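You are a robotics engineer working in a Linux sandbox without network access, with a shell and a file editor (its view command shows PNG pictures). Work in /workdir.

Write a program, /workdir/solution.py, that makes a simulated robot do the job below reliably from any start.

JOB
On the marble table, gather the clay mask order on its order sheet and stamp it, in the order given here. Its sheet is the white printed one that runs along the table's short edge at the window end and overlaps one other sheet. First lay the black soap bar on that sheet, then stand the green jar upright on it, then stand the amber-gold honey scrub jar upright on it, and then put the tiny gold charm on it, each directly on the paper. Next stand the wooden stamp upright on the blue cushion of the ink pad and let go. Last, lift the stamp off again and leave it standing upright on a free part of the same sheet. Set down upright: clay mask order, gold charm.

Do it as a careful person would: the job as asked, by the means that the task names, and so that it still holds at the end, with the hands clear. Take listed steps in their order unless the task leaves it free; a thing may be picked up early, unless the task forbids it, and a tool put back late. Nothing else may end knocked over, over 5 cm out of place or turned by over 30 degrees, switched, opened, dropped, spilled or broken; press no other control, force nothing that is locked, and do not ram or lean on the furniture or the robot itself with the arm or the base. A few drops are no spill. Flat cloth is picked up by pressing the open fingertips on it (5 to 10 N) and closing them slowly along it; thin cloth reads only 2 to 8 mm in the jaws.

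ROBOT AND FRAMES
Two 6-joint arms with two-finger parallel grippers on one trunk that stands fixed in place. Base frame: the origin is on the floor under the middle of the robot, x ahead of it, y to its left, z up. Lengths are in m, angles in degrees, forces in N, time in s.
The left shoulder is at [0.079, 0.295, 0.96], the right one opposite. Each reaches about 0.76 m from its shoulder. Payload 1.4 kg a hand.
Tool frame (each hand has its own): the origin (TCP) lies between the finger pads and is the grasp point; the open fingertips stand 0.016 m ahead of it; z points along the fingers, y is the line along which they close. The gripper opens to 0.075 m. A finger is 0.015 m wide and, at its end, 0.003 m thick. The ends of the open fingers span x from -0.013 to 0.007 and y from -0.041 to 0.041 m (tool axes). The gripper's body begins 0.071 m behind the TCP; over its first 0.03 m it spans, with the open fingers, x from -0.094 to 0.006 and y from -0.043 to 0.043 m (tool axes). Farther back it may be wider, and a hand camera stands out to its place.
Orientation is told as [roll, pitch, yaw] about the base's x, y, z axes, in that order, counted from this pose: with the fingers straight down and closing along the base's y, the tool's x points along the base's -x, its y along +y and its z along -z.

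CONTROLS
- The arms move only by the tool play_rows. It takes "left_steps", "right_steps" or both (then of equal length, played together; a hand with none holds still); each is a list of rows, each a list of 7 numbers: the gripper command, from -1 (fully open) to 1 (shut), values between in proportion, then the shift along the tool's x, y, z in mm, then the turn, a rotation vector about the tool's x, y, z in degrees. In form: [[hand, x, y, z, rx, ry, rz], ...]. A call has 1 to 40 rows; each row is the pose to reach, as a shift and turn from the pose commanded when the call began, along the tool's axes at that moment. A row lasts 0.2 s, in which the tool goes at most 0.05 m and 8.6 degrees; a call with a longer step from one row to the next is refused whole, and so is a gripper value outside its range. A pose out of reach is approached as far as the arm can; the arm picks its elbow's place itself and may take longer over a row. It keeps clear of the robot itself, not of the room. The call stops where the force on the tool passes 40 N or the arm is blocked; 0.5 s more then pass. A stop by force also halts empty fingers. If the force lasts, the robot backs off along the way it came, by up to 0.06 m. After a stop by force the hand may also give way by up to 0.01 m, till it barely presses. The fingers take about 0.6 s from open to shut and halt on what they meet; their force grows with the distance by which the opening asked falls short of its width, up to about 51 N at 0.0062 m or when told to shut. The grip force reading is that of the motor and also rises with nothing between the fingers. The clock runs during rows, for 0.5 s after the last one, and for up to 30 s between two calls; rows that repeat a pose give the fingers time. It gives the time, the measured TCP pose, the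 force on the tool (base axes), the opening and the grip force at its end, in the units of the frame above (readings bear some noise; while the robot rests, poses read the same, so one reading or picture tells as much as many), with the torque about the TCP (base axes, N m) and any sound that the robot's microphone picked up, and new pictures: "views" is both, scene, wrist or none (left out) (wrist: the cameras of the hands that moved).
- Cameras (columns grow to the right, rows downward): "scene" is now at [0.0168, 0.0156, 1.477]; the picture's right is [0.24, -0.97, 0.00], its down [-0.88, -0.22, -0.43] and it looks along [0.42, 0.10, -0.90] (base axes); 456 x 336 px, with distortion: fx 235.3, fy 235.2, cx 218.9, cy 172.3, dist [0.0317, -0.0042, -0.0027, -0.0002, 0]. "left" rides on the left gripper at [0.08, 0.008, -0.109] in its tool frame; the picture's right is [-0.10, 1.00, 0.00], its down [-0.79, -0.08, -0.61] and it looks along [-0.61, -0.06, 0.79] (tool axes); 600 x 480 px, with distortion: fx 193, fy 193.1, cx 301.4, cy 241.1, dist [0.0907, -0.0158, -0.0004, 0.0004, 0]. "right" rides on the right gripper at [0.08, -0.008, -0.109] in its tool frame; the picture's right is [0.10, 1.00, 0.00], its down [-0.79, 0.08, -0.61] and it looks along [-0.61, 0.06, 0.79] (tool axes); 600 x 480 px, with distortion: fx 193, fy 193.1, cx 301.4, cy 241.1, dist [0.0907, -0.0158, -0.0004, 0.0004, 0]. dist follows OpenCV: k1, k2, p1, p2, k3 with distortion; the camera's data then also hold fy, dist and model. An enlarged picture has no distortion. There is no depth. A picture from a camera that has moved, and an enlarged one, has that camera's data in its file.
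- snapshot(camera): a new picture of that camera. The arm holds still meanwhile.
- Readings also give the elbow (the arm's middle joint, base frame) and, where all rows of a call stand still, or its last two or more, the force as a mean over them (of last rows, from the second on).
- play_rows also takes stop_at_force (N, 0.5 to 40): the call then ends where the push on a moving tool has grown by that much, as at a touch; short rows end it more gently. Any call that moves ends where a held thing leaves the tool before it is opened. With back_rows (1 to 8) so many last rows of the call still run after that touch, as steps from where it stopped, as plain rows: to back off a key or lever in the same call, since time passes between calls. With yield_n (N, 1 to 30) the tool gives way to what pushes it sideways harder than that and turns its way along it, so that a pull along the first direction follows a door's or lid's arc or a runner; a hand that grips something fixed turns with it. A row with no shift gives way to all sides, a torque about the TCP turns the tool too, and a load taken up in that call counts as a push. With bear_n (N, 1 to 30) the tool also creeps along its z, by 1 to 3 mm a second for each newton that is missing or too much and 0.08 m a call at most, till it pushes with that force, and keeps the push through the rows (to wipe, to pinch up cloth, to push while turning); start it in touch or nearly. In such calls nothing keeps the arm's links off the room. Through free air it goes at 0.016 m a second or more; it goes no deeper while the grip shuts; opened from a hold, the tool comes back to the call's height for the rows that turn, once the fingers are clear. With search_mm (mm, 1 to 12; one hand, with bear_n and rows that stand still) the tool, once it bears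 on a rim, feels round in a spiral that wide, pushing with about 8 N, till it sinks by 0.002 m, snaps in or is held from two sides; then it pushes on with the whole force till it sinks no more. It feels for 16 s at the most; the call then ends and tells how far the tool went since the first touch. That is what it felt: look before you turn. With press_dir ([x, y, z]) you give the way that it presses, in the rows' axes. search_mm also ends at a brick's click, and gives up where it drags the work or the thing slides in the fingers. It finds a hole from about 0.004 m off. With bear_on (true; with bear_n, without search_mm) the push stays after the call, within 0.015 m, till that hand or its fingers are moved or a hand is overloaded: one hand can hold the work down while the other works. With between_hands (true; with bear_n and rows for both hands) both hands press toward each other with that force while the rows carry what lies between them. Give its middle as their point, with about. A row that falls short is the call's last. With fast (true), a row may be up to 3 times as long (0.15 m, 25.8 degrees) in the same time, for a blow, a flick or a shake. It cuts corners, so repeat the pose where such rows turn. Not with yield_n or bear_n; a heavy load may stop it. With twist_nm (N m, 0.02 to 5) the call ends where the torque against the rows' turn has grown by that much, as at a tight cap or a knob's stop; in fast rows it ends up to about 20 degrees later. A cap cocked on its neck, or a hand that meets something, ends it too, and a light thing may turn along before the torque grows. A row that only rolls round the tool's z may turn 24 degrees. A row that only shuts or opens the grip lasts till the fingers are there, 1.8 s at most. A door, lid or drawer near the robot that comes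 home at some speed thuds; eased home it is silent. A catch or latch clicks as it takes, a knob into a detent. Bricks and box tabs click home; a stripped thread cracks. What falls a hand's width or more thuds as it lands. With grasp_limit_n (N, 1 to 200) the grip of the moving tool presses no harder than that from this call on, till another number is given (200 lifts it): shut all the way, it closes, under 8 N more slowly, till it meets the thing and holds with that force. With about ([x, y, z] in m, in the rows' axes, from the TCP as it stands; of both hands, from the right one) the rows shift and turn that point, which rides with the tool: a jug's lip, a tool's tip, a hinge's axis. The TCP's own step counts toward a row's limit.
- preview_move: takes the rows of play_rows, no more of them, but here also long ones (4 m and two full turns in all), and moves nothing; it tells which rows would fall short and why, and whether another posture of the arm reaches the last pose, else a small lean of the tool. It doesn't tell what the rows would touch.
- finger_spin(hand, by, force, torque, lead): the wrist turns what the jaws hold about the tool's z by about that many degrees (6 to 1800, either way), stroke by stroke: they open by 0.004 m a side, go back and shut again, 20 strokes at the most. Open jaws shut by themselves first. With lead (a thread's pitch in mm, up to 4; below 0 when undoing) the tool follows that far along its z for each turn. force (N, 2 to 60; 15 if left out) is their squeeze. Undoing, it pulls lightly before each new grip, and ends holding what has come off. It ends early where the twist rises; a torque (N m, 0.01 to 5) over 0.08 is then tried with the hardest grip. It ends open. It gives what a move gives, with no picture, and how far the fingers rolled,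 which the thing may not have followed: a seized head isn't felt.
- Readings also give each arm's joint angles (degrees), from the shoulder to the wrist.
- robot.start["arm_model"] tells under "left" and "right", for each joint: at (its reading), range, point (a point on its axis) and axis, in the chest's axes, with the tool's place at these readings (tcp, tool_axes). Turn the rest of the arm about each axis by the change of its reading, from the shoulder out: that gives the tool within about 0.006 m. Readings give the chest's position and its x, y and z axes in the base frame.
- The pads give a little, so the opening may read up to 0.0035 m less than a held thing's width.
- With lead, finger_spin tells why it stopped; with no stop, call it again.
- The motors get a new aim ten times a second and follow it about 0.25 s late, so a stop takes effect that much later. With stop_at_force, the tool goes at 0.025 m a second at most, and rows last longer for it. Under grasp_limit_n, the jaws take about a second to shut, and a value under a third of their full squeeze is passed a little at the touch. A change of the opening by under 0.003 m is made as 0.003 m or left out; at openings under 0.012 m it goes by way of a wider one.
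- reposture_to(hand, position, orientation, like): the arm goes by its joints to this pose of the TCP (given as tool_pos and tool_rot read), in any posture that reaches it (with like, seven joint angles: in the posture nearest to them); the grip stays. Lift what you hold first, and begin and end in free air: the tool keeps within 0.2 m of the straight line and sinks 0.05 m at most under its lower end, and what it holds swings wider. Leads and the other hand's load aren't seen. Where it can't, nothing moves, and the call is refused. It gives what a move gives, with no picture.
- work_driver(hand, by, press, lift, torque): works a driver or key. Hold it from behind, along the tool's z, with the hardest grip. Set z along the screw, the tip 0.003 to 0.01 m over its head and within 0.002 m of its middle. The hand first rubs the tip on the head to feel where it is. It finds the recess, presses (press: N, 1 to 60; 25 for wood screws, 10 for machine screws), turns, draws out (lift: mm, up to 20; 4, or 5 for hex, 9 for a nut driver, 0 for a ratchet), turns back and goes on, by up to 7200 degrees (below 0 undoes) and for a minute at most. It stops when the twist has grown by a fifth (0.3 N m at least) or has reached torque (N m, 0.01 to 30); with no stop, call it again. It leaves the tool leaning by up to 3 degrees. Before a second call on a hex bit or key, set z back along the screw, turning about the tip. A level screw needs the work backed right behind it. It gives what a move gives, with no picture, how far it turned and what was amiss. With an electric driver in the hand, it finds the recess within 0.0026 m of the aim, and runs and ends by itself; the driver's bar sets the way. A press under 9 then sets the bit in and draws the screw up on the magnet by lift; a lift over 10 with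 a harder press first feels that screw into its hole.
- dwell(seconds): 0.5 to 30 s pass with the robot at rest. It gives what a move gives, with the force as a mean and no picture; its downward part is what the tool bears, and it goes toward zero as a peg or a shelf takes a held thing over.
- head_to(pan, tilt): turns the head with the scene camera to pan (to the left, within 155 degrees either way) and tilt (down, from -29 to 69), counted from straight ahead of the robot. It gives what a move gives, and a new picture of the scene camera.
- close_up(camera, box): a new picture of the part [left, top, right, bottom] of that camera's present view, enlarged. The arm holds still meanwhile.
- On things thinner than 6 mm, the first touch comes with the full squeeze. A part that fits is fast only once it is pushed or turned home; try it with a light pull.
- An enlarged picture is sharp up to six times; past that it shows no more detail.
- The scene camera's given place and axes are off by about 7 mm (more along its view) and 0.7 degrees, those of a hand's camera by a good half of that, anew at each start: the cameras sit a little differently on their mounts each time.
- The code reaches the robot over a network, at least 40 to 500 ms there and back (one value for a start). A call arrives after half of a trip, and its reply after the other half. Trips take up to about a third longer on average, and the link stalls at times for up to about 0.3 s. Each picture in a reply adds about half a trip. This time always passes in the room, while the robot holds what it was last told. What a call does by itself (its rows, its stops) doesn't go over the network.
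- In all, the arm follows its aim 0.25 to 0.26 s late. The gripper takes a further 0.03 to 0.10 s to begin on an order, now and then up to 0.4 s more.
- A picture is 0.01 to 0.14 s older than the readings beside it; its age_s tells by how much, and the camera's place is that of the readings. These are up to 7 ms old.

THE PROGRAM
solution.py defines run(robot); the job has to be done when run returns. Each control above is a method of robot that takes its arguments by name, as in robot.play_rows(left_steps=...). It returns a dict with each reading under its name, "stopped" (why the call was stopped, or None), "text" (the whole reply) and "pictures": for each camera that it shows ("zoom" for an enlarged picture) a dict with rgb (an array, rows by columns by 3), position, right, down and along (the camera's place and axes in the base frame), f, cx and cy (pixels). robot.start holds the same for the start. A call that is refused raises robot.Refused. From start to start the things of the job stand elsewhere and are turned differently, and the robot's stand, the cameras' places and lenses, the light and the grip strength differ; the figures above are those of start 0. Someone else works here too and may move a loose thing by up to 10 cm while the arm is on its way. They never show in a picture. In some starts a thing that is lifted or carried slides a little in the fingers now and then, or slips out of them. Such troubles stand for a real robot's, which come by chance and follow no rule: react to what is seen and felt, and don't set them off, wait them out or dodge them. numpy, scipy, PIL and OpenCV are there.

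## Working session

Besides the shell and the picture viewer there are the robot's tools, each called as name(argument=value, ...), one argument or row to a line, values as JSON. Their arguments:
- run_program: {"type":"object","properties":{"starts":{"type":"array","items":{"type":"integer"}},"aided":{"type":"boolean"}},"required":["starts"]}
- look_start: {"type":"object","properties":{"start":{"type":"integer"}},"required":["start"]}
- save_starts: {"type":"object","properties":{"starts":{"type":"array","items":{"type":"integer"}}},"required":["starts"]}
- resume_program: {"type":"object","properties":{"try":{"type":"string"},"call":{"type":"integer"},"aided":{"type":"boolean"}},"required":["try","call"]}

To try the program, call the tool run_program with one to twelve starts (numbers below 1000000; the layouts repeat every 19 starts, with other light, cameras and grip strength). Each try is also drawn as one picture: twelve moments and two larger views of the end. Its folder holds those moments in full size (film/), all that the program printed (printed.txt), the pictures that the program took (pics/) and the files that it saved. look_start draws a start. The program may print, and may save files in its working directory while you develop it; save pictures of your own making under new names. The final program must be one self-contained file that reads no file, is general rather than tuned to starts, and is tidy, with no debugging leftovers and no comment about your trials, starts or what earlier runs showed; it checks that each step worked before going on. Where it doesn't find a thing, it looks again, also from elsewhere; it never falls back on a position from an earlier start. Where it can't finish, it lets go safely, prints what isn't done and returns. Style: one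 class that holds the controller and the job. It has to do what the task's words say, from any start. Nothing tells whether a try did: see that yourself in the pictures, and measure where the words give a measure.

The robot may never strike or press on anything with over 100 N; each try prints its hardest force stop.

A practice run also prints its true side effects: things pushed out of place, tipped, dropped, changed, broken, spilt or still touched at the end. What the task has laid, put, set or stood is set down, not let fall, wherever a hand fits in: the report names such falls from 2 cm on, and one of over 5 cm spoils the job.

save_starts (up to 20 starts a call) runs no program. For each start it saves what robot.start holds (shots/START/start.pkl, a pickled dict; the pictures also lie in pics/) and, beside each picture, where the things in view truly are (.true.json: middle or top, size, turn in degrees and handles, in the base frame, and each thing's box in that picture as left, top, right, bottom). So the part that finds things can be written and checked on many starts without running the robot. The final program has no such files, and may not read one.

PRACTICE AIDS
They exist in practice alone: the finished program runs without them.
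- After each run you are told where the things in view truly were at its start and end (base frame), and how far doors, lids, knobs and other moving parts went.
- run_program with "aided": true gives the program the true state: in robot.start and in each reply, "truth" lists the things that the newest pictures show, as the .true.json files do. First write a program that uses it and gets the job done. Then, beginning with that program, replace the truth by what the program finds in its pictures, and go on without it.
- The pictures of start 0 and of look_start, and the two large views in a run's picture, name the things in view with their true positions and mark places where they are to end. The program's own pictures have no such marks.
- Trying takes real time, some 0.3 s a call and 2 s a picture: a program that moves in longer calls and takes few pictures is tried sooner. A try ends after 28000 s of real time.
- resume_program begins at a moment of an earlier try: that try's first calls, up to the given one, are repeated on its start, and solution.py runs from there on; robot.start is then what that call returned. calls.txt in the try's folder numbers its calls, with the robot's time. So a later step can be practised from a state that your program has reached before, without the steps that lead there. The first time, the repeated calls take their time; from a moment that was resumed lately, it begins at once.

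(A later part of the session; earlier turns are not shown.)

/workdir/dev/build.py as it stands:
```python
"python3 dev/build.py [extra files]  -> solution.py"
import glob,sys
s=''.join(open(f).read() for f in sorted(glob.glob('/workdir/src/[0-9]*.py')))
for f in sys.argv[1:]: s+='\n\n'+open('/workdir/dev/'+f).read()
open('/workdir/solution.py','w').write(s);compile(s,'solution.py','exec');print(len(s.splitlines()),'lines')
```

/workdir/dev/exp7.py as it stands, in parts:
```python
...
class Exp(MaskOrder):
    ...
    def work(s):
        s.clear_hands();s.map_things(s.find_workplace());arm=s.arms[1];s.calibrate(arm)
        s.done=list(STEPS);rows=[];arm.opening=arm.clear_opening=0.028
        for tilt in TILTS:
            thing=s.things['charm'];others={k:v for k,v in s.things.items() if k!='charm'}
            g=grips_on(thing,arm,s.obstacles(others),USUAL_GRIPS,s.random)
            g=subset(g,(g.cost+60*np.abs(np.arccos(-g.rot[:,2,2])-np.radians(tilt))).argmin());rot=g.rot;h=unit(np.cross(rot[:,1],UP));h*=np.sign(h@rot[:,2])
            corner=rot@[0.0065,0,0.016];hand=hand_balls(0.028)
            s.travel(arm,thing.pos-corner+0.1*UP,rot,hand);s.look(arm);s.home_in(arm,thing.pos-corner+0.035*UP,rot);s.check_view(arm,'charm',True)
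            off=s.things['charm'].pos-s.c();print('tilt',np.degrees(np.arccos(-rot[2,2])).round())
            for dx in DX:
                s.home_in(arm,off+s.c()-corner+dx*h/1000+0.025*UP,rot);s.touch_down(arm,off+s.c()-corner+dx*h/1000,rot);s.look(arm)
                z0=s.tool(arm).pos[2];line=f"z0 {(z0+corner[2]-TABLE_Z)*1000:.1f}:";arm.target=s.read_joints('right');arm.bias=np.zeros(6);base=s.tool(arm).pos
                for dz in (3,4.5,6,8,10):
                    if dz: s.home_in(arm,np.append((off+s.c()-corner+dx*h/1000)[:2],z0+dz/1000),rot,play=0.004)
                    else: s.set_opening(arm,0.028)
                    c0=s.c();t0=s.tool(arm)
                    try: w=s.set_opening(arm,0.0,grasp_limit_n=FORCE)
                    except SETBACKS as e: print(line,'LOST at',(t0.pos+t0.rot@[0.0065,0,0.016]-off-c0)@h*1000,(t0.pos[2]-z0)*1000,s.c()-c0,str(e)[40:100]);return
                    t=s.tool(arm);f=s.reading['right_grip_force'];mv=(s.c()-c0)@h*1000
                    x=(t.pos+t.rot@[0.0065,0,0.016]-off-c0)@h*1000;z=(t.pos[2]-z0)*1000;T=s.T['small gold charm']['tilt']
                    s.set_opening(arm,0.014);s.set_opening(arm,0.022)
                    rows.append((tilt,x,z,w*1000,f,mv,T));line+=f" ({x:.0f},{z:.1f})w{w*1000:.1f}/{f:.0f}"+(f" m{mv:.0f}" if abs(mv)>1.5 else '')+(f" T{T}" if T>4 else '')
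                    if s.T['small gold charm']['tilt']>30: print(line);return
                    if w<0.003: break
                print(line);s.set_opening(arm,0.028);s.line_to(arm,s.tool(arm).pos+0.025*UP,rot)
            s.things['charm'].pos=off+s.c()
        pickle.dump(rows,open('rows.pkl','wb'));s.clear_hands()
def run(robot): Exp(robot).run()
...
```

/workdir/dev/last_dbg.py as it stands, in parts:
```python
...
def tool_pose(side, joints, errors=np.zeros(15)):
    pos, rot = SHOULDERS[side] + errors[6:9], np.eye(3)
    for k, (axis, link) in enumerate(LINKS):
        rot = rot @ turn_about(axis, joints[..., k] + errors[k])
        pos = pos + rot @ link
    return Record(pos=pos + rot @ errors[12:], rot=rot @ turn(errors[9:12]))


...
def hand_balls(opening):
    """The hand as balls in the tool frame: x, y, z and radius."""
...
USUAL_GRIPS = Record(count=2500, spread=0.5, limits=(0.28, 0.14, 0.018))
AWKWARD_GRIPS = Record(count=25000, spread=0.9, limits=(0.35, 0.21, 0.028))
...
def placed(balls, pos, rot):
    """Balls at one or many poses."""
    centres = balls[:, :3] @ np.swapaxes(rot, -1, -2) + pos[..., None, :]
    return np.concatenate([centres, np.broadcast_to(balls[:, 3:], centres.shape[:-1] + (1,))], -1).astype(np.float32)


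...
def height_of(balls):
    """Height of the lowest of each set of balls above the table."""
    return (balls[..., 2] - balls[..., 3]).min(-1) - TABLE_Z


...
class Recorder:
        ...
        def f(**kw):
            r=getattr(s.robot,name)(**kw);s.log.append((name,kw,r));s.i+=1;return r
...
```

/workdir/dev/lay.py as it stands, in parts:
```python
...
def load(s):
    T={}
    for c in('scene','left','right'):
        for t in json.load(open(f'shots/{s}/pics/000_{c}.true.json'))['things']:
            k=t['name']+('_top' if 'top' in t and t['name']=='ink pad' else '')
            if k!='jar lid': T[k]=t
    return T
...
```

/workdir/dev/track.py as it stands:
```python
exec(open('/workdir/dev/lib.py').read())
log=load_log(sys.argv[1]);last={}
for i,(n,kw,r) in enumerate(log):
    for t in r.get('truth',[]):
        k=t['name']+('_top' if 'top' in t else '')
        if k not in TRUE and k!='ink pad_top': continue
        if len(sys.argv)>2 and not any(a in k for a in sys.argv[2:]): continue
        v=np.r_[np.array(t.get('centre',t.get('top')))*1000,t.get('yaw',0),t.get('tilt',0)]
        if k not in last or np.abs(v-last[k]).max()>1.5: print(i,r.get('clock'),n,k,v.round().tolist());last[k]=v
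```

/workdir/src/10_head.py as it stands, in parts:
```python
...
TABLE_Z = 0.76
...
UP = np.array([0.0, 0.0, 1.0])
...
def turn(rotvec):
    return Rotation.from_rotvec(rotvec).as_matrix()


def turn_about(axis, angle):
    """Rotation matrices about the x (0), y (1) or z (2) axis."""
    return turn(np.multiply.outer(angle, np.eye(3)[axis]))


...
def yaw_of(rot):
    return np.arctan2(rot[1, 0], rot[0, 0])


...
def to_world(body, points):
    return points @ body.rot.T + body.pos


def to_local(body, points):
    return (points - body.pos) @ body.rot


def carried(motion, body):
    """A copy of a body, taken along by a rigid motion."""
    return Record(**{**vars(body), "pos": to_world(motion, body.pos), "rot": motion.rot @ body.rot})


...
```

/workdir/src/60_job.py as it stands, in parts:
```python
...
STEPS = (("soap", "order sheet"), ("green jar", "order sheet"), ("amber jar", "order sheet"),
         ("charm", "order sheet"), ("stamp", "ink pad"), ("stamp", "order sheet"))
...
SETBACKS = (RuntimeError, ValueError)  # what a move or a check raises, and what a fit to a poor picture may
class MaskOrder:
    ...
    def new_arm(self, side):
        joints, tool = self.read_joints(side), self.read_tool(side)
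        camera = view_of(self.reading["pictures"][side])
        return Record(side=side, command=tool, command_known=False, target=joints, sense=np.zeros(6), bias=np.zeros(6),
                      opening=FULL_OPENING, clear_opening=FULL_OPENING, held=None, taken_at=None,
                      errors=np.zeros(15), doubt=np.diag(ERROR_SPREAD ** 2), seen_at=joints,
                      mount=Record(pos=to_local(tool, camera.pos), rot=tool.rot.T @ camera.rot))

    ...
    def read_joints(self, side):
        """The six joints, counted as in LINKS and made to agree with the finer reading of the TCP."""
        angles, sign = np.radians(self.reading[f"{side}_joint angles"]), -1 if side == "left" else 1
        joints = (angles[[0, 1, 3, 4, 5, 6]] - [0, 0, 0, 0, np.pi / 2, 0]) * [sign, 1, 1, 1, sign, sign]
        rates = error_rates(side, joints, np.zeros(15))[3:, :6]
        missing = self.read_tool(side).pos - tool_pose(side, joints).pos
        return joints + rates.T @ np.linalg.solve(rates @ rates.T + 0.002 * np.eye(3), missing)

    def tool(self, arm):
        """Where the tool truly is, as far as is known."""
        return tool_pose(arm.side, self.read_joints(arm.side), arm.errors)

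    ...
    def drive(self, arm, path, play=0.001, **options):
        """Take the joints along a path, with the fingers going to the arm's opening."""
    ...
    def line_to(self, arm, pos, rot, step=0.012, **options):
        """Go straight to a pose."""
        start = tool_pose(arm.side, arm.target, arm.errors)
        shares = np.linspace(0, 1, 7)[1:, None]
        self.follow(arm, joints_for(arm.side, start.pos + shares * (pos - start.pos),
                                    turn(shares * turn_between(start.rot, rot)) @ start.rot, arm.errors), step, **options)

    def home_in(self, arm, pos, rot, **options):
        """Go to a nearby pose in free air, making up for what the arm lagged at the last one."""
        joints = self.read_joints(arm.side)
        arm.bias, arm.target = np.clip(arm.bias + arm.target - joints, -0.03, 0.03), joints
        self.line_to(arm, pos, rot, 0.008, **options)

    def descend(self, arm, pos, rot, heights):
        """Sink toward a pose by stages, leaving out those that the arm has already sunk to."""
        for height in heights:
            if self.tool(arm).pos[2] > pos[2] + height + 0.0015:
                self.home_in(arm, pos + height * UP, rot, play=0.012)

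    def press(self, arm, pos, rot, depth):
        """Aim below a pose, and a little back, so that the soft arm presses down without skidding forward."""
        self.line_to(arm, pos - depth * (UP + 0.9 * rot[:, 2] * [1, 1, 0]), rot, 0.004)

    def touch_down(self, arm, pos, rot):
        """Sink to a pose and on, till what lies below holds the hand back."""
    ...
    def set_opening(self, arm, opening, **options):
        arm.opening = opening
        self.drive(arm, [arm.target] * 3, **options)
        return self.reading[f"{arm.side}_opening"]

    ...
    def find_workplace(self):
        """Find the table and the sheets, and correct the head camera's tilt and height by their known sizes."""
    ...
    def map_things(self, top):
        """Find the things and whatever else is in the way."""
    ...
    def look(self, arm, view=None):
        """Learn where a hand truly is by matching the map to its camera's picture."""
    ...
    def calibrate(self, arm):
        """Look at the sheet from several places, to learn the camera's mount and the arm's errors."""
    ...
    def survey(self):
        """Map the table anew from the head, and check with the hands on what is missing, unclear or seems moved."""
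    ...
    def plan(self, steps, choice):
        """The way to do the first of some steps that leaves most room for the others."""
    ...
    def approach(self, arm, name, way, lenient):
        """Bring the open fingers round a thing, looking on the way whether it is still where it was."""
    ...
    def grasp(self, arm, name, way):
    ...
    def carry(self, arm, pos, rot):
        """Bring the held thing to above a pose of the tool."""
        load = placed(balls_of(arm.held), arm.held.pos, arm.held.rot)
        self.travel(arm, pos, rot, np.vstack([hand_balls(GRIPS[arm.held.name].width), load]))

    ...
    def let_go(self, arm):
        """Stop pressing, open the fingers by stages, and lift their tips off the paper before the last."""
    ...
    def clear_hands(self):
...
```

run_program(
  starts=[223,224,225,230,231,232,233,234,235,236],
  aided=true,
)

```text
start 223: the program ran to its end; ended at 407 s after 239 calls; force stops 0; side effects: none; picture: runs/074_start223/film.png
truly, at the start (base frame, m): soap bar middle [0.69, -0.313, 0.772], turned 134.0 degrees; clay mask order sheet middle [0.599, -0.014, 0.76], its own corners [[0.571, 0.165, 0.76], [0.42, 0.02, 0.76], [0.626, -0.194, 0.76], [0.777, -0.048, 0.76]], 100% lying open; clay mask jar middle [0.495, -0.127, 0.784], turned -135.0 degrees; scrub jar middle [0.431, -0.064, 0.786], turned -135.0 degrees; rubber stamp middle [0.416, 0.25, 0.798], turned 125.0 degrees; ink pad top [0.244, 0.153, 0.774], turned -105.0 degrees; ink pad middle [0.279, 0.144, 0.768], turned -105.0 degrees; jar lid middle [0.431, -0.064, 0.809], turned -135.0 degrees; jar lid middle [0.491, 0.301, 0.807], turned -120.0 degrees; cream jar middle [0.491, 0.301, 0.785], turned -120.0 degrees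; jar lid middle [0.495, -0.127, 0.805], turned -135.0 degrees
truly, at the end (base frame, m): soap bar middle [0.572, -0.047, 0.772], turned 148.0 degrees; clay mask order sheet middle [0.598, -0.015, 0.76], its own corners [[0.564, 0.164, 0.76], [0.418, 0.013, 0.76], [0.631, -0.194, 0.76], [0.777, -0.043, 0.76]], 100% lying open; clay mask jar middle [0.555, 0.077, 0.785], turned -114.0 degrees; scrub jar middle [0.493, 0.018, 0.787], turned -112.0 degrees; small gold charm middle [0.663, -0.115, 0.77], turned 106.0 degrees; rubber stamp middle [0.626, -0.111, 0.799], turned 48.0 degrees; ink pad top [0.244, 0.153, 0.774], turned -105.0 degrees; jar lid middle [0.491, 0.301, 0.807], turned -120.0 degrees; cream jar middle [0.491, 0.301, 0.785], turned -120.0 degrees; ink pad middle [0.279, 0.144, 0.768], turned -105.0 degrees

start 224: the program ran to its end; ended at 340 s after 191 calls; force stops 0; side effects: none; picture: runs/074_start224/film.png
truly, at the start (base frame, m): soap bar middle [0.692, -0.232, 0.772], turned -114.0 degrees; clay mask order sheet middle [0.634, 0.021, 0.76], its own corners [[0.607, 0.201, 0.76], [0.455, 0.055, 0.76], [0.662, -0.159, 0.76], [0.813, -0.013, 0.76]], 100% lying open; clay mask jar middle [0.53, -0.092, 0.784], turned -135.0 degrees; scrub jar middle [0.467, -0.028, 0.786], turned -135.0 degrees; rubber stamp middle [0.448, 0.248, 0.798], turned -1.0 degrees; ink pad top [0.343, 0.102, 0.774], turned -9.0 degrees; ink pad middle [0.349, 0.138, 0.768], turned -9.0 degrees; jar lid middle [0.467, -0.028, 0.809], turned -135.0 degrees; jar lid middle [0.527, 0.336, 0.807], turned -120.0 degrees; cream jar middle [0.527, 0.336, 0.785], turned -120.0 degrees; jar lid middle [0.53, -0.092, 0.805], turned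 -135.0 degrees
truly, at the end (base frame, m): soap bar middle [0.667, -0.084, 0.772], turned -131.0 degrees; clay mask order sheet middle [0.631, 0.019, 0.76], its own corners [[0.611, 0.2, 0.76], [0.454, 0.061, 0.76], [0.65, -0.161, 0.76], [0.808, -0.022, 0.76]], 100% lying open; clay mask jar middle [0.605, -0.021, 0.785], turned -143.0 degrees; scrub jar middle [0.613, 0.132, 0.787], turned -113.0 degrees; small gold charm middle [0.527, 0.026, 0.77], turned 101.0 degrees; rubber stamp middle [0.541, 0.069, 0.799], turned -7.0 degrees; ink pad top [0.343, 0.102, 0.774], turned -9.0 degrees; jar lid middle [0.527, 0.336, 0.807], turned -120.0 degrees; cream jar middle [0.527, 0.336, 0.785], turned -120.0 degrees

start 225: the program ran to its end; ended at 453 s after 273 calls; force stops 0; side effects: none; picture: runs/074_start225/film.png
truly, at the start (base frame, m): soap bar middle [0.66, -0.23, 0.772], turned -27.0 degrees; clay mask order sheet middle [0.599, 0.056, 0.76], its own corners [[0.571, 0.236, 0.76], [0.42, 0.09, 0.76], [0.626, -0.123, 0.76], [0.777, 0.022, 0.76]], 100% lying open; clay mask jar middle [0.495, -0.057, 0.784], turned -135.0 degrees; scrub jar middle [0.431, 0.007, 0.786], turned -135.0 degrees; rubber stamp middle [0.438, 0.148, 0.798], turned -132.0 degrees; ink pad top [0.343, 0.278, 0.774], turned -177.0 degrees; ink pad middle [0.345, 0.242, 0.768], turned -177.0 degrees; jar lid middle [0.431, 0.007, 0.809], turned -135.0 degrees; jar lid middle [0.491, 0.371, 0.807], turned -120.0 degrees; cream jar middle [0.491, 0.371, 0.785], turned -120.0 degrees; jar lid middle [0.495, -0.057, 0.805], turned -135.0 degrees; placemat middle [0.727, 0.364, 0.762], its own corners [[0.643, 0.586, 0.762], [0.579, 0.36, 0.762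], [0.655, 0.137, 0.763], [0.852, 0.358, 0.762]], 100% lying open
truly, at the end (base frame, m): soap bar middle [0.621, -0.034, 0.772], turned 41.0 degrees; clay mask order sheet middle [0.598, 0.056, 0.76], its own corners [[0.57, 0.235, 0.76], [0.419, 0.089, 0.76], [0.626, -0.124, 0.76], [0.777, 0.022, 0.76]], 100% lying open; clay mask jar middle [0.561, 0.023, 0.785], turned -131.0 degrees; scrub jar middle [0.567, 0.159, 0.787], turned -112.0 degrees; small gold charm middle [0.505, 0.054, 0.77], turned 35.0 degrees; rubber stamp middle [0.504, 0.1, 0.799], turned 175.0 degrees; ink pad top [0.343, 0.278, 0.774], turned -177.0 degrees; jar lid middle [0.491, 0.371, 0.807], turned -120.0 degrees; ink pad middle [0.345, 0.242, 0.768], turned -177.0 degrees; cream jar middle [0.491, 0.371, 0.785], turned -120.0 degrees
Setback: the fingers don't get round the charm.

start 230: the program ran to its end; ended at 388 s after 208 calls; force stops 0; side effects: none; picture: runs/074_start230/film.png
truly, at the start (base frame, m): soap bar middle [0.664, -0.206, 0.772], turned -65.0 degrees; clay mask order sheet middle [0.599, 0.056, 0.76], its own corners [[0.571, 0.236, 0.76], [0.42, 0.09, 0.76], [0.626, -0.123, 0.76], [0.777, 0.022, 0.76]], 100% lying open; clay mask jar middle [0.495, -0.057, 0.784], turned -135.0 degrees; scrub jar middle [0.431, 0.007, 0.786], turned -135.0 degrees; small gold charm middle [0.573, -0.12, 0.769], turned 159.0 degrees; rubber stamp middle [0.467, 0.273, 0.798], turned -117.0 degrees; ink pad top [0.335, 0.133, 0.774], turned -139.0 degrees; ink pad middle [0.359, 0.106, 0.768], turned -139.0 degrees; jar lid middle [0.431, 0.007, 0.809], turned -135.0 degrees; jar lid middle [0.495, -0.057, 0.805], turned -135.0 degrees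; jar lid middle [0.491, 0.371, 0.807], turned -120.0 degrees; cream jar middle [0.491, 0.371, 0.785], turned -120.0 degrees
truly, at the end (base frame, m): soap bar middle [0.623, -0.04, 0.772], turned -32.0 degrees; clay mask order sheet middle [0.599, 0.056, 0.76], its own corners [[0.571, 0.236, 0.76], [0.42, 0.09, 0.76], [0.626, -0.123, 0.76], [0.777, 0.022, 0.76]], 100% lying open; clay mask jar middle [0.556, 0.032, 0.785], turned -136.0 degrees; scrub jar middle [0.566, 0.16, 0.787], turned -126.0 degrees; small gold charm middle [0.479, 0.109, 0.77], turned -173.0 degrees; rubber stamp middle [0.514, 0.076, 0.799], turned -139.0 degrees; ink pad top [0.336, 0.134, 0.774], turned -139.0 degrees; jar lid middle [0.491, 0.371, 0.807], turned -120.0 degrees; cream jar middle [0.491, 0.371, 0.785], turned -120.0 degrees
Setback: the charm is not where it was.

start 231: the program ran to its end; ended at 388 s after 209 calls; force stops 0; side effects: none; picture: runs/074_start231/film.png
truly, at the start (base frame, m): soap bar middle [0.72, -0.178, 0.772], turned 8.0 degrees; clay mask order sheet middle [0.634, 0.092, 0.76], its own corners [[0.607, 0.272, 0.76], [0.455, 0.126, 0.76], [0.662, -0.088, 0.76], [0.813, 0.058, 0.76]], 100% lying open; clay mask jar middle [0.53, -0.021, 0.784], turned -135.0 degrees; scrub jar middle [0.467, 0.043, 0.786], turned -135.0 degrees; small gold charm middle [0.629, -0.113, 0.769], turned -108.0 degrees; rubber stamp middle [0.449, 0.303, 0.798], turned 62.0 degrees; ink pad top [0.371, 0.23, 0.774], turned -145.0 degrees; ink pad middle [0.392, 0.201, 0.768], turned -145.0 degrees; jar lid middle [0.467, 0.043, 0.809], turned -135.0 degrees; jar lid middle [0.527, 0.407, 0.807], turned -120.0 degrees; cream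 jar middle [0.527, 0.407, 0.785], turned -120.0 degrees; jar lid middle [0.53, -0.021, 0.805], turned -135.0 degrees
truly, at the end (base frame, m): soap bar middle [0.653, 0.0, 0.772], turned 38.0 degrees; clay mask order sheet middle [0.634, 0.092, 0.76], its own corners [[0.607, 0.272, 0.76], [0.455, 0.126, 0.76], [0.662, -0.088, 0.76], [0.813, 0.058, 0.76]], 100% lying open; clay mask jar middle [0.591, 0.066, 0.785], turned -128.0 degrees; scrub jar middle [0.55, 0.145, 0.787], turned -126.0 degrees; small gold charm middle [0.489, 0.12, 0.77], turned -88.0 degrees; rubber stamp middle [0.592, 0.205, 0.799], turned 55.0 degrees; ink pad top [0.371, 0.231, 0.774], turned -145.0 degrees; jar lid middle [0.527, 0.407, 0.807], turned -120.0 degrees; cream jar middle [0.527, 0.407, 0.785], turned -120.0 degrees; ink pad middle [0.392, 0.201, 0.768], turned -145.0 degrees
Setback: the charm is not where it was.

start 232: the program ran to its end; ended at 405 s after 194 calls; force stops 0; side effects: none; picture: runs/074_start232/film.png
truly, at the start (base frame, m): soap bar middle [0.655, -0.261, 0.772], turned 16.0 degrees; clay mask order sheet middle [0.599, -0.014, 0.76], its own corners [[0.571, 0.165, 0.76], [0.42, 0.02, 0.76], [0.626, -0.194, 0.76], [0.777, -0.048, 0.76]], 100% lying open; clay mask jar middle [0.495, -0.127, 0.784], turned -135.0 degrees; scrub jar middle [0.431, -0.064, 0.786], turned -135.0 degrees; small gold charm middle [0.591, -0.211, 0.769], turned 27.0 degrees; rubber stamp middle [0.44, 0.136, 0.798], turned 131.0 degrees; ink pad top [0.286, 0.147, 0.774], turned -149.0 degrees; ink pad middle [0.304, 0.116, 0.768], turned -149.0 degrees; jar lid middle [0.431, -0.064, 0.809], turned -135.0 degrees; jar lid middle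 [0.495, -0.127, 0.805], turned -135.0 degrees; jar lid middle [0.491, 0.301, 0.807], turned -120.0 degrees; cream jar middle [0.491, 0.301, 0.785], turned -120.0 degrees
truly, at the end (base frame, m): soap bar middle [0.625, -0.102, 0.772], turned 45.0 degrees; clay mask order sheet middle [0.599, -0.014, 0.76], its own corners [[0.569, 0.165, 0.76], [0.42, 0.017, 0.76], [0.628, -0.194, 0.76], [0.778, -0.046, 0.76]], 100% lying open; clay mask jar middle [0.554, -0.038, 0.785], turned -120.0 degrees; scrub jar middle [0.563, 0.09, 0.787], turned -131.0 degrees; small gold charm middle [0.496, 0.055, 0.77], turned 35.0 degrees; rubber stamp middle [0.506, 0.014, 0.799], turned -156.0 degrees; ink pad top [0.285, 0.147, 0.774], turned -149.0 degrees; jar lid middle [0.491, 0.301, 0.807], turned -120.0 degrees; cream jar middle [0.491, 0.301, 0.785], turned -120.0 degrees; ink pad middle [0.304, 0.116, 0.768], turned -149.0 degrees

start 233: the program ran to its end; ended at 464 s after 221 calls; force stops 0; side effects: none; picture: runs/074_start233/film.png
truly, at the start (base frame, m): soap bar middle [0.66, -0.247, 0.772], turned -30.0 degrees; clay mask order sheet middle [0.563, 0.021, 0.76], its own corners [[0.536, 0.201, 0.76], [0.385, 0.055, 0.76], [0.591, -0.159, 0.76], [0.742, -0.013, 0.76]], 100% lying open; clay mask jar middle [0.46, -0.092, 0.784], turned -135.0 degrees; scrub jar middle [0.396, -0.028, 0.786], turned -135.0 degrees; small gold charm middle [0.539, -0.172, 0.769], turned 177.0 degrees; rubber stamp middle [0.469, 0.21, 0.798], turned -58.0 degrees; ink pad top [0.286, 0.047, 0.774], turned -45.0 degrees; ink pad middle [0.312, 0.073, 0.768], turned -45.0 degrees; jar lid middle [0.396, -0.028, 0.809], turned -135.0 degrees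; jar lid middle [0.456, 0.336, 0.807], turned -120.0 degrees; jar lid middle [0.46, -0.092, 0.805], turned -135.0 degrees; cream jar middle [0.456, 0.336, 0.785], turned -120.0 degrees
truly, at the end (base frame, m): soap bar middle [0.511, 0.117, 0.772], turned 31.0 degrees; clay mask order sheet middle [0.561, 0.03, 0.76], its own corners [[0.535, 0.21, 0.76], [0.382, 0.065, 0.76], [0.587, -0.15, 0.76], [0.739, -0.006, 0.76]], 100% lying open; clay mask jar middle [0.535, -0.01, 0.785], turned -119.0 degrees; scrub jar middle [0.471, 0.035, 0.787], turned -118.0 degrees; small gold charm middle [0.59, -0.108, 0.77], turned 176.0 degrees; rubber stamp middle [0.602, -0.062, 0.799], turned -36.0 degrees; ink pad top [0.286, 0.047, 0.774], turned -45.0 degrees; jar lid middle [0.456, 0.336, 0.807], turned -120.0 degrees; cream jar middle [0.456, 0.336, 0.785], turned -120.0 degrees
Setback: the order sheet is not where it was.

start 234: the program ran to its end; ended at 340 s after 192 calls; force stops 0; side effects: none; picture: runs/074_start234/film.png
truly, at the start (base frame, m): soap bar middle [0.651, -0.211, 0.772], turned 15.0 degrees; clay mask order sheet middle [0.599, 0.056, 0.76], its own corners [[0.571, 0.236, 0.76], [0.42, 0.09, 0.76], [0.626, -0.123, 0.76], [0.777, 0.022, 0.76]], 100% lying open; clay mask jar middle [0.495, -0.057, 0.784], turned -135.0 degrees; scrub jar middle [0.431, 0.007, 0.786], turned -135.0 degrees; small gold charm middle [0.57, -0.116, 0.769], turned 100.0 degrees; rubber stamp middle [0.455, 0.203, 0.798], turned -85.0 degrees; ink pad top [0.331, 0.151, 0.774], turned -146.0 degrees; ink pad middle [0.351, 0.121, 0.768], turned -146.0 degrees; jar lid middle [0.431, 0.007, 0.809], turned -135.0 degrees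; jar lid middle [0.491, 0.371, 0.807], turned -120.0 degrees; cream jar middle [0.491, 0.371, 0.785], turned -120.0 degrees; jar lid middle [0.495, -0.057, 0.805], turned -135.0 degrees
truly, at the end (base frame, m): soap bar middle [0.628, -0.046, 0.772], turned 42.0 degrees; clay mask order sheet middle [0.599, 0.056, 0.76], its own corners [[0.571, 0.236, 0.76], [0.42, 0.09, 0.76], [0.626, -0.123, 0.76], [0.777, 0.022, 0.76]], 100% lying open; clay mask jar middle [0.574, 0.014, 0.785], turned -135.0 degrees; scrub jar middle [0.565, 0.161, 0.787], turned -119.0 degrees; small gold charm middle [0.497, 0.061, 0.77], turned 105.0 degrees; rubber stamp middle [0.498, 0.111, 0.799], turned -150.0 degrees; ink pad top [0.331, 0.151, 0.774], turned -146.0 degrees; jar lid middle [0.491, 0.371, 0.807], turned -120.0 degrees; cream jar middle [0.491, 0.371, 0.785], turned -120.0 degrees

start 235: the program ran to its end; ended at 344 s after 198 calls; force stops 0; side effects: none; picture: runs/074_start235/film.png
truly, at the start (base frame, m): soap bar middle [0.506, -0.24, 0.772], turned -39.0 degrees; clay mask order sheet middle [0.663, 0.016, 0.76], its own corners [[0.771, 0.163, 0.76], [0.561, 0.167, 0.76], [0.555, -0.13, 0.76], [0.765, -0.134, 0.76]], 100% lying open; clay mask jar middle [0.51, 0.01, 0.784], turned 180.0 degrees; scrub jar middle [0.51, 0.1, 0.786], turned 180.0 degrees; small gold charm middle [0.514, -0.124, 0.769], turned 69.0 degrees; rubber stamp middle [0.663, 0.288, 0.798], turned -142.0 degrees; ink pad top [0.519, 0.244, 0.774], turned -10.0 degrees; jar lid middle [0.51, 0.1, 0.809], turned 180.0 degrees; jar lid middle [0.51, 0.01, 0.805], turned 180.0 degrees; ink pad middle [0.525, 0.28, 0.768], turned -10.0 degrees
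truly, at the end (base frame, m): soap bar middle [0.614, -0.068, 0.772], turned 1.0 degrees; clay mask order sheet middle [0.662, 0.016, 0.76], its own corners [[0.771, 0.162, 0.76], [0.561, 0.168, 0.76], [0.553, -0.129, 0.76], [0.763, -0.135, 0.76]], 100% lying open; clay mask jar middle [0.613, 0.016, 0.785], turned -178.0 degrees; scrub jar middle [0.702, 0.11, 0.787], turned -165.0 degrees; small gold charm middle [0.589, 0.08, 0.77], turned 57.0 degrees; rubber stamp middle [0.63, 0.125, 0.799], turned 171.0 degrees; ink pad top [0.519, 0.244, 0.774], turned -10.0 degrees

start 236: the program ran to its end; ended at 461 s after 248 calls; force stops 0; side effects: none; picture: runs/074_start236/film.png
truly, at the start (base frame, m): soap bar middle [0.711, -0.234, 0.772], turned -50.0 degrees; clay mask order sheet middle [0.599, 0.056, 0.76], its own corners [[0.571, 0.236, 0.76], [0.42, 0.09, 0.76], [0.626, -0.123, 0.76], [0.777, 0.022, 0.76]], 100% lying open; clay mask jar middle [0.495, -0.057, 0.784], turned -135.0 degrees; scrub jar middle [0.431, 0.007, 0.786], turned -135.0 degrees; small gold charm middle [0.556, -0.152, 0.769], turned -60.0 degrees; rubber stamp middle [0.4, 0.296, 0.798], turned 81.0 degrees; ink pad top [0.388, 0.104, 0.774], turned 36.0 degrees; ink pad middle [0.366, 0.133, 0.768], turned 36.0 degrees; jar lid middle [0.431, 0.007, 0.809], turned -135.0 degrees; jar lid middle [0.495, -0.057, 0.805], turned -135.0 degrees; jar lid middle [0.491, 0.371, 0.807], turned -120.0 degrees; cream jar middle [0.491, 0.371, 0.785], turned -120.0 degrees
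truly, at the end (base frame, m): soap bar middle [0.628, -0.042, 0.772], turned 39.0 degrees; clay mask order sheet middle [0.599, 0.056, 0.76], its own corners [[0.571, 0.236, 0.76], [0.42, 0.09, 0.76], [0.626, -0.124, 0.76], [0.778, 0.022, 0.76]], 100% lying open; clay mask jar middle [0.576, 0.013, 0.785], turned -148.0 degrees; scrub jar middle [0.557, 0.149, 0.787], turned -108.0 degrees; small gold charm middle [0.488, 0.066, 0.77], turned -35.0 degrees; rubber stamp middle [0.531, 0.057, 0.799], turned 59.0 degrees; ink pad top [0.387, 0.103, 0.774], turned 36.0 degrees; jar lid middle [0.491, 0.371, 0.807], turned -120.0 degrees; cream jar middle [0.491, 0.371, 0.785], turned -120.0 degrees
Setback: the right arm didn't get there: stopped in row 2 (right hand): the held thing left the tool; the commanded pose is now the measured one.
Setback: the soap is not where it was.
Setback: the right arm didn't get there: stopped in row 9 (right hand): the held thing left the tool; the commanded pose is now the measured one.
```

```bash
cd /workdir; python3 dev/judge.py $(ls runs | grep ^074); cat > dev/charmlog.sh <<'E'
for r in "$@"; do echo "== $r"; awk '/PLAN charm/{p=1} /PLAN stamp/{p=0} p' runs/$r/notes.txt | grep -v MAP | sed -E 's/(table|order|other|place|soap|green|amber|cream|stamp|ink p) [0-9.]+\/[0-9]+ ?//g; s/ F \[[^]]*\]//' | cut -c1-120 | grep -e 'at charm' -e PLAN -e 'not' -e "don't" -e grip -e "look" | awk '/look/{l=$0;sub(/.*charm/,"charm",l);next} /at charm|not/{print l " || " $0;next}{print}' | sed 's/  */ /g'; done
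E
sh dev/charmlog.sh $(ls runs | grep ^074)
```

```text
start223 so.gr.am.ch.st.st | in 29 28 24 26 25 oth 14 | tilt [0, 0, 0, 0, 0] max 45 | gap 10 | pad 14t0 | sheet 7 | high [59, 48, 20, 22, 76] | {'soap': ['15@74']}
start224 so.gr.am.ch.st.st | in 14 33 17 26 20 oth 15 | tilt [0, 0, 0, 0, 0] max 2 | gap 24 | pad 14t0 | sheet 12 | high [22, 18, 27, 68, 39] | {}
start225 so.gr.am.ch.st.st | in 18 29 26 32 19 oth 13 | tilt [0, 0, 0, 0, 0] max 2 | gap 26 | pad 14t0 | sheet 1 | high [45, 27, 20, 81, 40] | {}
start230 so.gr.am.ch.st.st | in 17 31 25 22 26 oth 21 | tilt [0, 0, 0, 0, 0] max 2 | gap 20 | pad 14t0 | sheet 0 | high [33, 28, 21, 64, 39] | {'charm': ['56@118']}
start231 so.gr.am.ch.st.st | in 12 30 26 15 18 oth 15 | tilt [0, 0, 0, 0, 0] max 4 | gap 18 | pad 5t0 | sheet 0 | high [20, 22, 20, 76, 71] | {'charm': ['64@114']}
start232 so.gr.am.ch.st.st | in 22 30 23 21 26 oth 10 | tilt [0, 0, 0, 0, 0] max 2 | gap 22 | pad 13t0 | sheet 3 | high [32, 26, 67, 73, 47] | {}
start233 so.so.gr.am.ch.st.st | in 16 33 17 23 21 oth 18 | tilt [0, 0, 0, 0, 0] max 2 | gap 19 | pad 16t0 | sheet 10 | high [26, 26, 26, 23, 71] | {}
start234 so.gr.am.ch.st.st | in 14 31 23 30 18 oth 17 | tilt [0, 0, 0, 0, 0] max 1 | gap 23 | pad 15t0 | sheet 0 | high [20, 20, 27, 66, 39] | {}
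start235 so.gr.am.ch.st.st | in 18 30 28 25 23 oth 15 | tilt [0, 0, 0, 0, 0] max 2 | gap 18 | pad 15t0 | sheet 2 | high [19, 22, 19, 69, 44] | {}
start236 so.so.so.gr.am.ch.st.st | in 16 32 26 27 24 oth 13 | tilt [0, 0, 0, 0, 0] max 2 | gap 21 | pad 14t0 | sheet 1 | high [49, 25, 22, 32, 38] | {}
== 074_start223
[136] PLAN charm right cost 5.7 tilt 48 to [ 669.06 -105.03]
charm 1.0/13 [0.2 0.1] || [146] at charm [ 1. -0.2 3.1] w 0.02 0.1
charm 1.0/15 [0. 0.1] || [153] at charm [0.3 0. 2.2] w 0.02 0.0
charm 1.0/13 [0.1 0.2] || [159] at charm [ 2.2 -0.9 5.5] w 0.02 0.1
charm 1.0/13 [ 0.1 -0.1] || [165] at charm [-1.7 0.6 1.4] w 0.02 0.2
[166] grip charm [-0.7 1.1 1.6] w 0.0064 9.0
== 074_start224
[110] PLAN charm right cost 1.6 tilt 24 to [526.52 14.79]
charm 1.0/13 [-0. -0.] || [119] at charm [-0.1 0.7 -1.6] w 0.0199 0.0
[120] grip charm [-0.7 1.2 -1.6] w 0.0066 9.7
== 074_start225
[113] PLAN charm right cost 4.1 tilt 38 to [495.51 43.16]
charm 1.0/13 [ 0.3 -0.2] || [121] at charm [-4.2 1.5 2.3] w 0.0208 0.0
charm 1.0/17 [ 0.1 -0.1] || [128] at charm [-4.6 -0.1 -4.6] w 0.0195 0.1
charm 1.0/13 [-0. 0.2] || [134] at charm [ 1.7 -2.1 2.6] w 0.0186 0.1
charm 1.0/15 [-0. 0.1] || [141] at charm [-3.9 -1.1 -4.8] w 0.0186 0.0
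charm 1.0/15 [ 0.2 -0.1] || [148] at charm [-2.8 -0.3 -2.1] w 0.0186 0.0
charm 1.0/15 [0.1 0.2] || [155] at charm [-4.7 -0.3 -4.6] w 0.0195 0.0
charm 1.0/14 [0.2 0.1] || [161] at charm [-3.6 0. -2. ] w 0.0195 0.0
charm 0.9/15 [0.1 0. ] || [167] at charm [-1.1 -0.2 4.3] w 0.0195 0.0
[167] the fingers don't get round the charm
[178] PLAN charm right cost 4.0 tilt 38 to [495.49 43.16]
charm 1.0/17 [0.1 0.2] || [188] at charm [-1.3 0.3 -2.4] w 0.0195 0.0
charm 1.0/14 [ 0.2 -0.1] || [195] at charm [-4.7 0.4 -5. ] w 0.0186 0.1
charm 1.0/16 [0.1 0. ] || [201] at charm [-2. -0.3 -0.9] w 0.0186 0.2
[202] grip charm [-1.2 -0.4 -0.8] w 0.0062 8.5
== 074_start230
[115] PLAN charm right cost 2.0 tilt 26 to [477.45 109.8 ]
charm 0.0/8 [0. 0.] || [119] the charm is not where it was
[129] PLAN charm right cost 1.6 tilt 26 to [477.44 109.82]
charm 1.0/10 [ 0.2 -0. ] || [138] at charm [-0.6 0.8 0.2] w 0.0188 0.1
[139] grip charm [-0.6 0.3 0.2] w 0.0056 7.9
== 074_start231
[111] PLAN charm right cost 3.1 tilt 32 to [488.5 119.03]
charm 0.0/11 [0. 0.] || [115] the charm is not where it was
[127] PLAN charm right cost 3.7 tilt 32 to [488.5 118.99]
charm 1.0/11 [-0.1 0.2] || [137] at charm [ 0.6 -0.9 0.6] w 0.0198 0.0
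[138] grip charm [-0.4 0.3 0.5] w 0.0064 7.7
== 074_start232
[113] PLAN charm right cost 1.5 tilt 23 to [485.61 62.52]
charm 1.0/13 [-0. -0.1] || [122] at charm [0. 1.4 1.3] w 0.019 0.1
[123] grip charm [-1.4 1.3 -0.7] w 0.006 8.9
== 074_start233
[141] PLAN charm right cost 0.8 tilt 22 to [ 591.29 -111.28]
charm 0.9/12 [ 0. -0.] || [150] at charm [-0. -1.2 0.3] w 0.018 0.0
[151] grip charm [ 0.5 -1.1 0.2] w 0.006 8.3
== 074_start234
[111] PLAN charm right cost 1.1 tilt 21 to [492.75 54.74]
charm 1.0/10 [-0. -0.] || [120] at charm [-0.5 0.9 -0.9] w 0.0188 0.0
[121] grip charm [-0.6 0.9 -0.9] w 0.0065 9.4
== 074_start235
[113] PLAN charm left cost 3.4 tilt 36 to [596.03 85.49]
charm 1.0/14 [0.2 0.4] || [121] at charm [-2.6 1.1 -2.1] w 0.0199 0.1
charm 1.0/15 [0.1 0.2] || [127] at charm [-0.5 -0.5 -1.1] w 0.0199 0.2
[128] grip charm [-0.7 -0.4 0.1] w 0.0065 9.0
== 074_start236
[169] PLAN charm right cost 1.5 tilt 23 to [493.52 63.49]
charm 1.0/15 [0.1 0.1] || [178] at charm [-2.1 -0.6 -0.9] w 0.0186 0.0
[179] grip charm [-2.1 -0.6 -1. ] w 0.0065 8.2
```

```bash
cd /workdir && python3 dev/track.py 074_start223 soap | head -30; grep -v look runs/074_start223/notes.txt | sed -n 3,22p | cut -c1-150; echo; sed -n 4,30p runs/074_start233/notes.txt | cut -c1-190; python3 dev/track.py 074_start233 soap sheet | head -30
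```

```text
0 0.0 start soap bar [690.0, -313.0, 772.0, 134.0, 0.0]
42 79.6 play_rows soap bar [689.0, -313.0, 772.0, 136.0, 0.0]
59 98.5 play_rows soap bar [680.0, -313.0, 815.0, 136.0, 1.0]
60 103.1 play_rows soap bar [570.0, -51.0, 831.0, 141.0, 1.0]
62 105.6 play_rows soap bar [570.0, -48.0, 792.0, 140.0, 1.0]
63 106.8 play_rows soap bar [569.0, -49.0, 773.0, 140.0, 1.0]
64 108.4 play_rows soap bar [572.0, -48.0, 773.0, 140.0, 2.0]
65 109.9 play_rows soap bar [574.0, -48.0, 773.0, 140.0, 1.0]
68 114.3 play_rows soap bar [575.0, -45.0, 772.0, 141.0, 0.0]
70 126.2 play_rows soap bar [573.0, -51.0, 788.0, 144.0, 45.0]
71 127.4 play_rows soap bar [573.0, -52.0, 787.0, 144.0, 41.0]
72 128.6 play_rows soap bar [573.0, -52.0, 786.0, 144.0, 35.0]
74 131.1 play_rows soap bar [572.0, -47.0, 772.0, 148.0, 0.0]
[22]   mount [-2.96 -2.05 -1.04] after 3
[28] MAP ink p(243,157 1.10 0.9) green(498,-119 1.26 0.9) amber(433,-57 1.20 0.8) cream(487,309 1.27 0.9) soap(696,-301 1.14 0.9) stamp(412,257 1.26 0
[28] PLAN soap right cost 3.7 tilt 49 to [565.13 -38.44]
[35]   at soap [-4.2 -0.2  6.5] F [-9.0, -1.4, 1.5] w 0.075 0.0
[41]   at soap [1.2 1.2 8.8] F [6.9, 0.9, 0.9] w 0.075 0.0
[46]   at soap [-5.1  1.4  3.9] F [-10.6, -1.4, 2.3] w 0.075 0.0
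[52]   at soap [ 0.4 -1.9 19.1] F [-3.6, -0.4, 0.9] w 0.075 0.0
[57]   at soap [-4.   2.   5.6] F [-9.2, -2.1, 2.1] w 0.075 0.2
[58]   grip soap [-2.6 -1.2  6.5] F [12.8, 1.0, 0.4] w 0.0552 25.5
[65]   touch 0.007 [ 1.8 -1.  -4.7] F [-1.2, -1.6, 3.2] w 0.055 25.3
[66]   touch 0.012 [ 1.8 -0.5 -5. ] F [0.5, -1.0, 4.9] w 0.055 24.2
[66]   down soap [ 1.8 -0.5 -5. ] F [0.5, -1.0, 4.9] w 0.055 24.2
[69]   settle  [559.3 -28.9  -8.4] F [1.9, 0.1, 4.6] w 0.0555 4.8
[74]   open  [0. 0. 0.] F [2.7, 2.4, 0.1] w 0.075 0.1
[81] MAP ink p(243,157 1.10 0.9) green(498,-119 1.27 0.9) amber(433,-57 1.21 0.8) cream(487,309 1.26 0.9) soap(574,-38 1.16 1.0) stamp(412,257 1.27 0.
[81] PLAN green jar left cost 1.0 tilt 35 to [552.64  86.53]
[90]   at green jar [ 0.6 -0.6 -0. ] F [-5.7, 5.1, 0.0] w 0.075 0.0
[91]   grip green jar [-0.1 -0.2 -0.4] F [-5.1, 4.5, 0.6] w 0.0525 26.4
[99]   down green jar [ 0.  -0.4  1.5] F [-0.1, 0.3, 1.8] w 0.0525 25.9
[103]   open  [0. 0. 0.] F [1.2, -1.1, -1.4] w 0.0746 0.1

[28] MAP ink p(287,42 1.03 0.7) green(460,-96 1.22 0.8) amber(396,-32 1.18 0.7) cream(455,330 1.28 0.9) soap(661,-251 1.12 0.9) stamp(468,205 1.30 1.0) charm(540,-177 1.27 1.0) sheet 1.0
[28] PLAN soap right cost 2.2 tilt 38 to [578.84 -68.64]
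[30]  look 0.91 [0.7 0.2 0.3] [-0.2  2.2 -0.1] table 1.0/143 other 0.0/4 soap 0.9/116 [-0.2  0.4]
[32]  look 0.79 [0.1 0.1 0. ] [-0.3  0.1 -0.7] table 0.9/118 order 0.0/15 soap 0.8/102 [-0.1  0. ]
[36]  look 0.87 [-0. -0. -0.] [ 1.2 -1.  -0.1] table 0.8/114 order 1.0/19 soap 0.9/90 [ 0.7 -1.5]
[36]   at soap [0.5 0.3 1.2] F [-5.3, -1.3, 0.9] w 0.075 0.1
[37]   grip soap [ 1.6 -0.4  0.3] F [-6.4, -1.6, 0.9] w 0.0552 21.3
[40]  look 0.61 [-0.4 -0.1 -0.2] [-0.  -1.7 -2.1] table 0.6/99 order 0.0/46 other 0.8/83 green 0.8/91 charm 0.8/13 
[40]   the order sheet is not where it was
[48]   touch 0.007 [ 2.2  0.8 14.4] F [5.8, 1.6, 2.7] w 0.0542 20.8
[48]   down soap [ 2.2  0.8 14.4] F [5.8, 1.6, 2.7] w 0.0542 20.8
[52]   open  [0. 0. 0.] F [3.6, 0.4, -0.9] w 0.075 0.0
[59] MAP ink p(287,42 1.03 0.7) green(460,-96 1.23 0.9) amber(396,-33 1.17 0.7) cream(455,330 1.29 0.9) soap(671,-256 1.02 0.9) stamp(468,205 1.30 1.0) charm(540,-177 1.27 1.0) sheet 1.0
[59] PLAN soap right cost 2.8 tilt 41 to [513.77 111.92]
[61]  look 0.9 [ 0.2  0.  -0.1] [-1.7 -0.3  1.4] table 1.0/144 soap 0.8/124 [0.1 0.1]
[63]  look 0.81 [ 0.  0. -0.] [-0.5 -0.2  0.7] table 0.8/126 soap 0.8/111 [-0.1 -0.2]
[66]  look 0.84 [-0.1  0.  -0. ] [-0.3 -0.1 -0.5] table 0.8/118 soap 0.9/95 [-0.2 -0.4]
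[66]   at soap [-1.1  1.1  2.2] F [-8.2, -1.8, 1.2] w 0.075 0.1
[67]   grip soap [-1.   0.5  1.3] F [2.0, 0.4, -0.8] w 0.0548 21.0
[70]  look 0.73 [-0.6 -0.3 -0.1] [ 3.2 -4.5 -4.4] table 0.6/90 order 1.0/51 other 0.5/127 place 0.7/39 cream 0.8/107 stamp 1.0/120 
[74]   touch 0.007 [ 0.   1.5 -0.3] F [0.3, -0.8, 0.0] w 0.0548 21.1
[74]   down soap [ 0.   1.5 -0.3] F [0.3, -0.8, 0.0] w 0.0548 21.1
[77]   settle  [515.1 114.7  -1.7] F [3.9, 3.7, -1.3] w 0.055 5.3
[82]   open  [0. 0. 0.] F [4.5, 5.1, -1.5] w 0.075 0.0
[89] MAP ink p(287,42 1.02 0.7) green(460,-96 1.22 0.9) amber(396,-33 1.18 0.7) cream(455,330 1.29 0.9) soap(511,113 1.21 1.0) stamp(468,205 1.27 0.9) charm(540,-177 1.27 1.0) sheet 1.0
[89] PLAN green jar left cost 0.5 tilt 30 to [534.16 -16.61]
[91]  look 0.81 [ 0.4  0.1 -0.1] [ 0.1  3.  -1.4] table 0.8/118 order 1.0/69 other 0.5/116 green 0.9/140 amber 1.0/69 charm 1.0/6 [ 0.5 -1.1]
0 0.0 start soap bar [660.0, -247.0, 772.0, -30.0, 0.0]
0 0.0 start clay mask order sheet [563.0, 21.0, 760.0, 0.0, 0.0]
38 88.5 play_rows soap bar [657.0, -246.0, 789.0, -30.0, 1.0]
39 92.3 play_rows soap bar [582.0, -72.0, 772.0, -34.0, 0.0]
39 92.3 play_rows clay mask order sheet [562.0, 30.0, 760.0, 0.0, 0.0]
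42 96.3 play_rows soap bar [586.0, -69.0, 781.0, -33.0, 1.0]
43 100.2 play_rows soap bar [671.0, -245.0, 777.0, -32.0, 1.0]
45 102.3 play_rows soap bar [669.0, -250.0, 772.0, -33.0, 1.0]
48 107.4 play_rows soap bar [672.0, -251.0, 772.0, -34.0, 1.0]
68 149.7 play_rows soap bar [671.0, -251.0, 798.0, -33.0, 0.0]
69 156.2 play_rows soap bar [513.0, 109.0, 792.0, 31.0, 2.0]
71 158.2 play_rows soap bar [513.0, 116.0, 792.0, 32.0, 0.0]
72 159.8 play_rows soap bar [511.0, 117.0, 784.0, 32.0, 1.0]
73 161.7 play_rows soap bar [510.0, 116.0, 773.0, 32.0, 1.0]
74 163.5 play_rows soap bar [512.0, 117.0, 773.0, 31.0, 1.0]
```

```bash
cd /workdir && cat > dev/exp10.py <<'E'
VARIANTS=list('ABCDE');N=60
class Exp(MaskOrder):
    T={}
    def call(s,c,**k):
        r=super().call(c,**k)
        for t in r.get('truth',[]): s.T[t['name']]=t
        return r
    def soap(s):
        t=s.T['soap bar'];return np.array(t['centre']),min(t['tilt'],180-t['tilt']),t['tilt']
    def tips(s,arm):
        t=s.tool(arm);h=hand_balls(0.055);return 1000*height_of(placed(h[h[:,3]==0],t.pos,t.rot))
    def relieve(s,arm):
        arm.target=s.read_joints(arm.side);arm.sense=np.zeros(6);arm.bias=np.zeros(6);s.drive(arm,[arm.target]*3)
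    def release(s,v,arm,pos,rot):
        W=arm.side+'_opening'
        if v in 'D': s.descend(arm,pos,rot,[0.016,0.008,0.004,0.0018,0.0018])
        else: s.touch_down(arm,pos,rot)
        if v in 'ABC':
            aim=tool_pose(arm.side,arm.target,arm.errors);s.set_opening(arm,0.0,grasp_limit_n=1)
            s.press(arm,aim.pos,aim.rot,0.006);s.call('dwell',seconds=10.0)
        if v in 'CE': s.relieve(arm);s.call('dwell',seconds=2.0)
        a=s.soap();tip=s.tips(arm);w=s.reading[W]
        s.set_opening(arm,w+(0.005 if v=='A' else 0.003));b=s.soap();gap=s.reading[W]-0.055
        if v!='A': s.call('dwell',seconds=1.5)
        s.let_go(arm);c=s.soap()
        d1,d2=np.linalg.norm(b[0]-a[0])*1000,np.linalg.norm(c[0]-a[0])*1000
        s.rows.append((v,a[0][2]*1000-772,a[1],tip,gap*1000,d1,b[1],d2,abs(c[2]-a[2]),np.degrees(np.arccos(-rot[2,2]))))
        return d2<6 and c[1]<3
    def work(s):
        s.rows=[];s.clear_hands();s.map_things(s.find_workplace())
        for arm in s.arms: s.calibrate(arm)
        rng=np.random.default_rng();n=0;fails=0
        while n<N and fails<3 and s.soap()[1]<30:
            try:
                s.survey();way=s.plan(STEPS[:1],USUAL_GRIPS) or s.plan(STEPS[:1],AWKWARD_GRIPS)
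                if way is None: break
                arm=next(a for a in s.arms if a.side==way.side)
                s.approach(arm,'soap',way,True);s.grasp(arm,'soap',way);s.carry(arm,way.pos,way.rot);s.look(arm)
                held=arm.held;pos=to_world(s.sheets[0],to_local(s.sheets[0],way.place))-way.rot@held.pos;rot=way.rot;off=None
                for k in range(15):
                    v=VARIANTS[n%len(VARIANTS)];n+=1
                    if off is None: off=(s.tool(arm).pos-s.soap()[0])[:2]
                    arm.held=None;arm.clear_opening=0.075
                    if not s.release(v,arm,pos,turn(rng.normal(0,0.012,3))@rot) or n>=N: break
                    at=np.append(s.soap()[0][:2]+off,way.pos[2]+rng.uniform(-0.001,0.005))
                    s.home_in(arm,at+0.012*UP,rot,play=0.012);s.descend(arm,at,rot,[0.002,0.002])
                    if s.set_opening(arm,0.0,grasp_limit_n=25)<0.05: s.let_go(arm);break
                    t=s.tool(arm);pos=np.append(pos[:2],t.pos[2]);s.line_to(arm,pos+0.025*UP,rot)
                s.things['soap']=carried(s.tool(arm),held);s.things['soap'].pos[2]=TABLE_Z;s.things['soap'].rot=turn_about(2,yaw_of(s.things['soap'].rot))
                if arm.opening==0: s.touch_down(arm,pos,rot)
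            except SETBACKS as e: print('!',str(e)[-90:]);fails+=1
            arm.held=None;s.clear_hands()
def run(robot):
    J=Exp(robot)
    try: J.work()
    except Exception as e: print(repr(e)[:200])
    import pickle;pickle.dump(J.rows,open('rows.pkl','wb'));print(len(J.rows))
E
cat > dev/sum10.py <<'E'
import glob,pickle,sys,numpy as np
rows=[(f.split('/')[-2][-3:],)+r for p in sys.argv[1:] for f in sorted(glob.glob(f'/workdir/runs/{p}*/rows.pkl')) for r in pickle.load(open(f,'rb'))]
for v in sorted({r[1] for r in rows}):
    R=[r for r in rows if r[1]==v];A=np.array([r[2:] for r in R],float)
    pop=(A[:,4]>4)|(A[:,5]>A[:,1]+4)|(A[:,6]>6);bad=(A[:,7]>30)|(A[:,6]>25)
    print(v,len(R),'pop',pop.sum(),'bad',bad.sum(),'mean z,tilt,tip,gap',A[:,:4].mean(0).round(1),'sd',A[:,:4].std(0).round(1))
    print('   ',' | '.join(f"{r[0]} z{a[0]:.0f}t{a[1]:.0f} tip{a[2]:.0f} g{a[3]:.1f} {a[4]:.0f}/{a[5]:.0f}>{a[6]:.0f}/{a[7]:.0f} h{a[8]:.0f}" for r,a,p in zip(R,A,pop|bad) if p))
E
python3 dev/build.py exp10.py
```

```text
1532 lines
```

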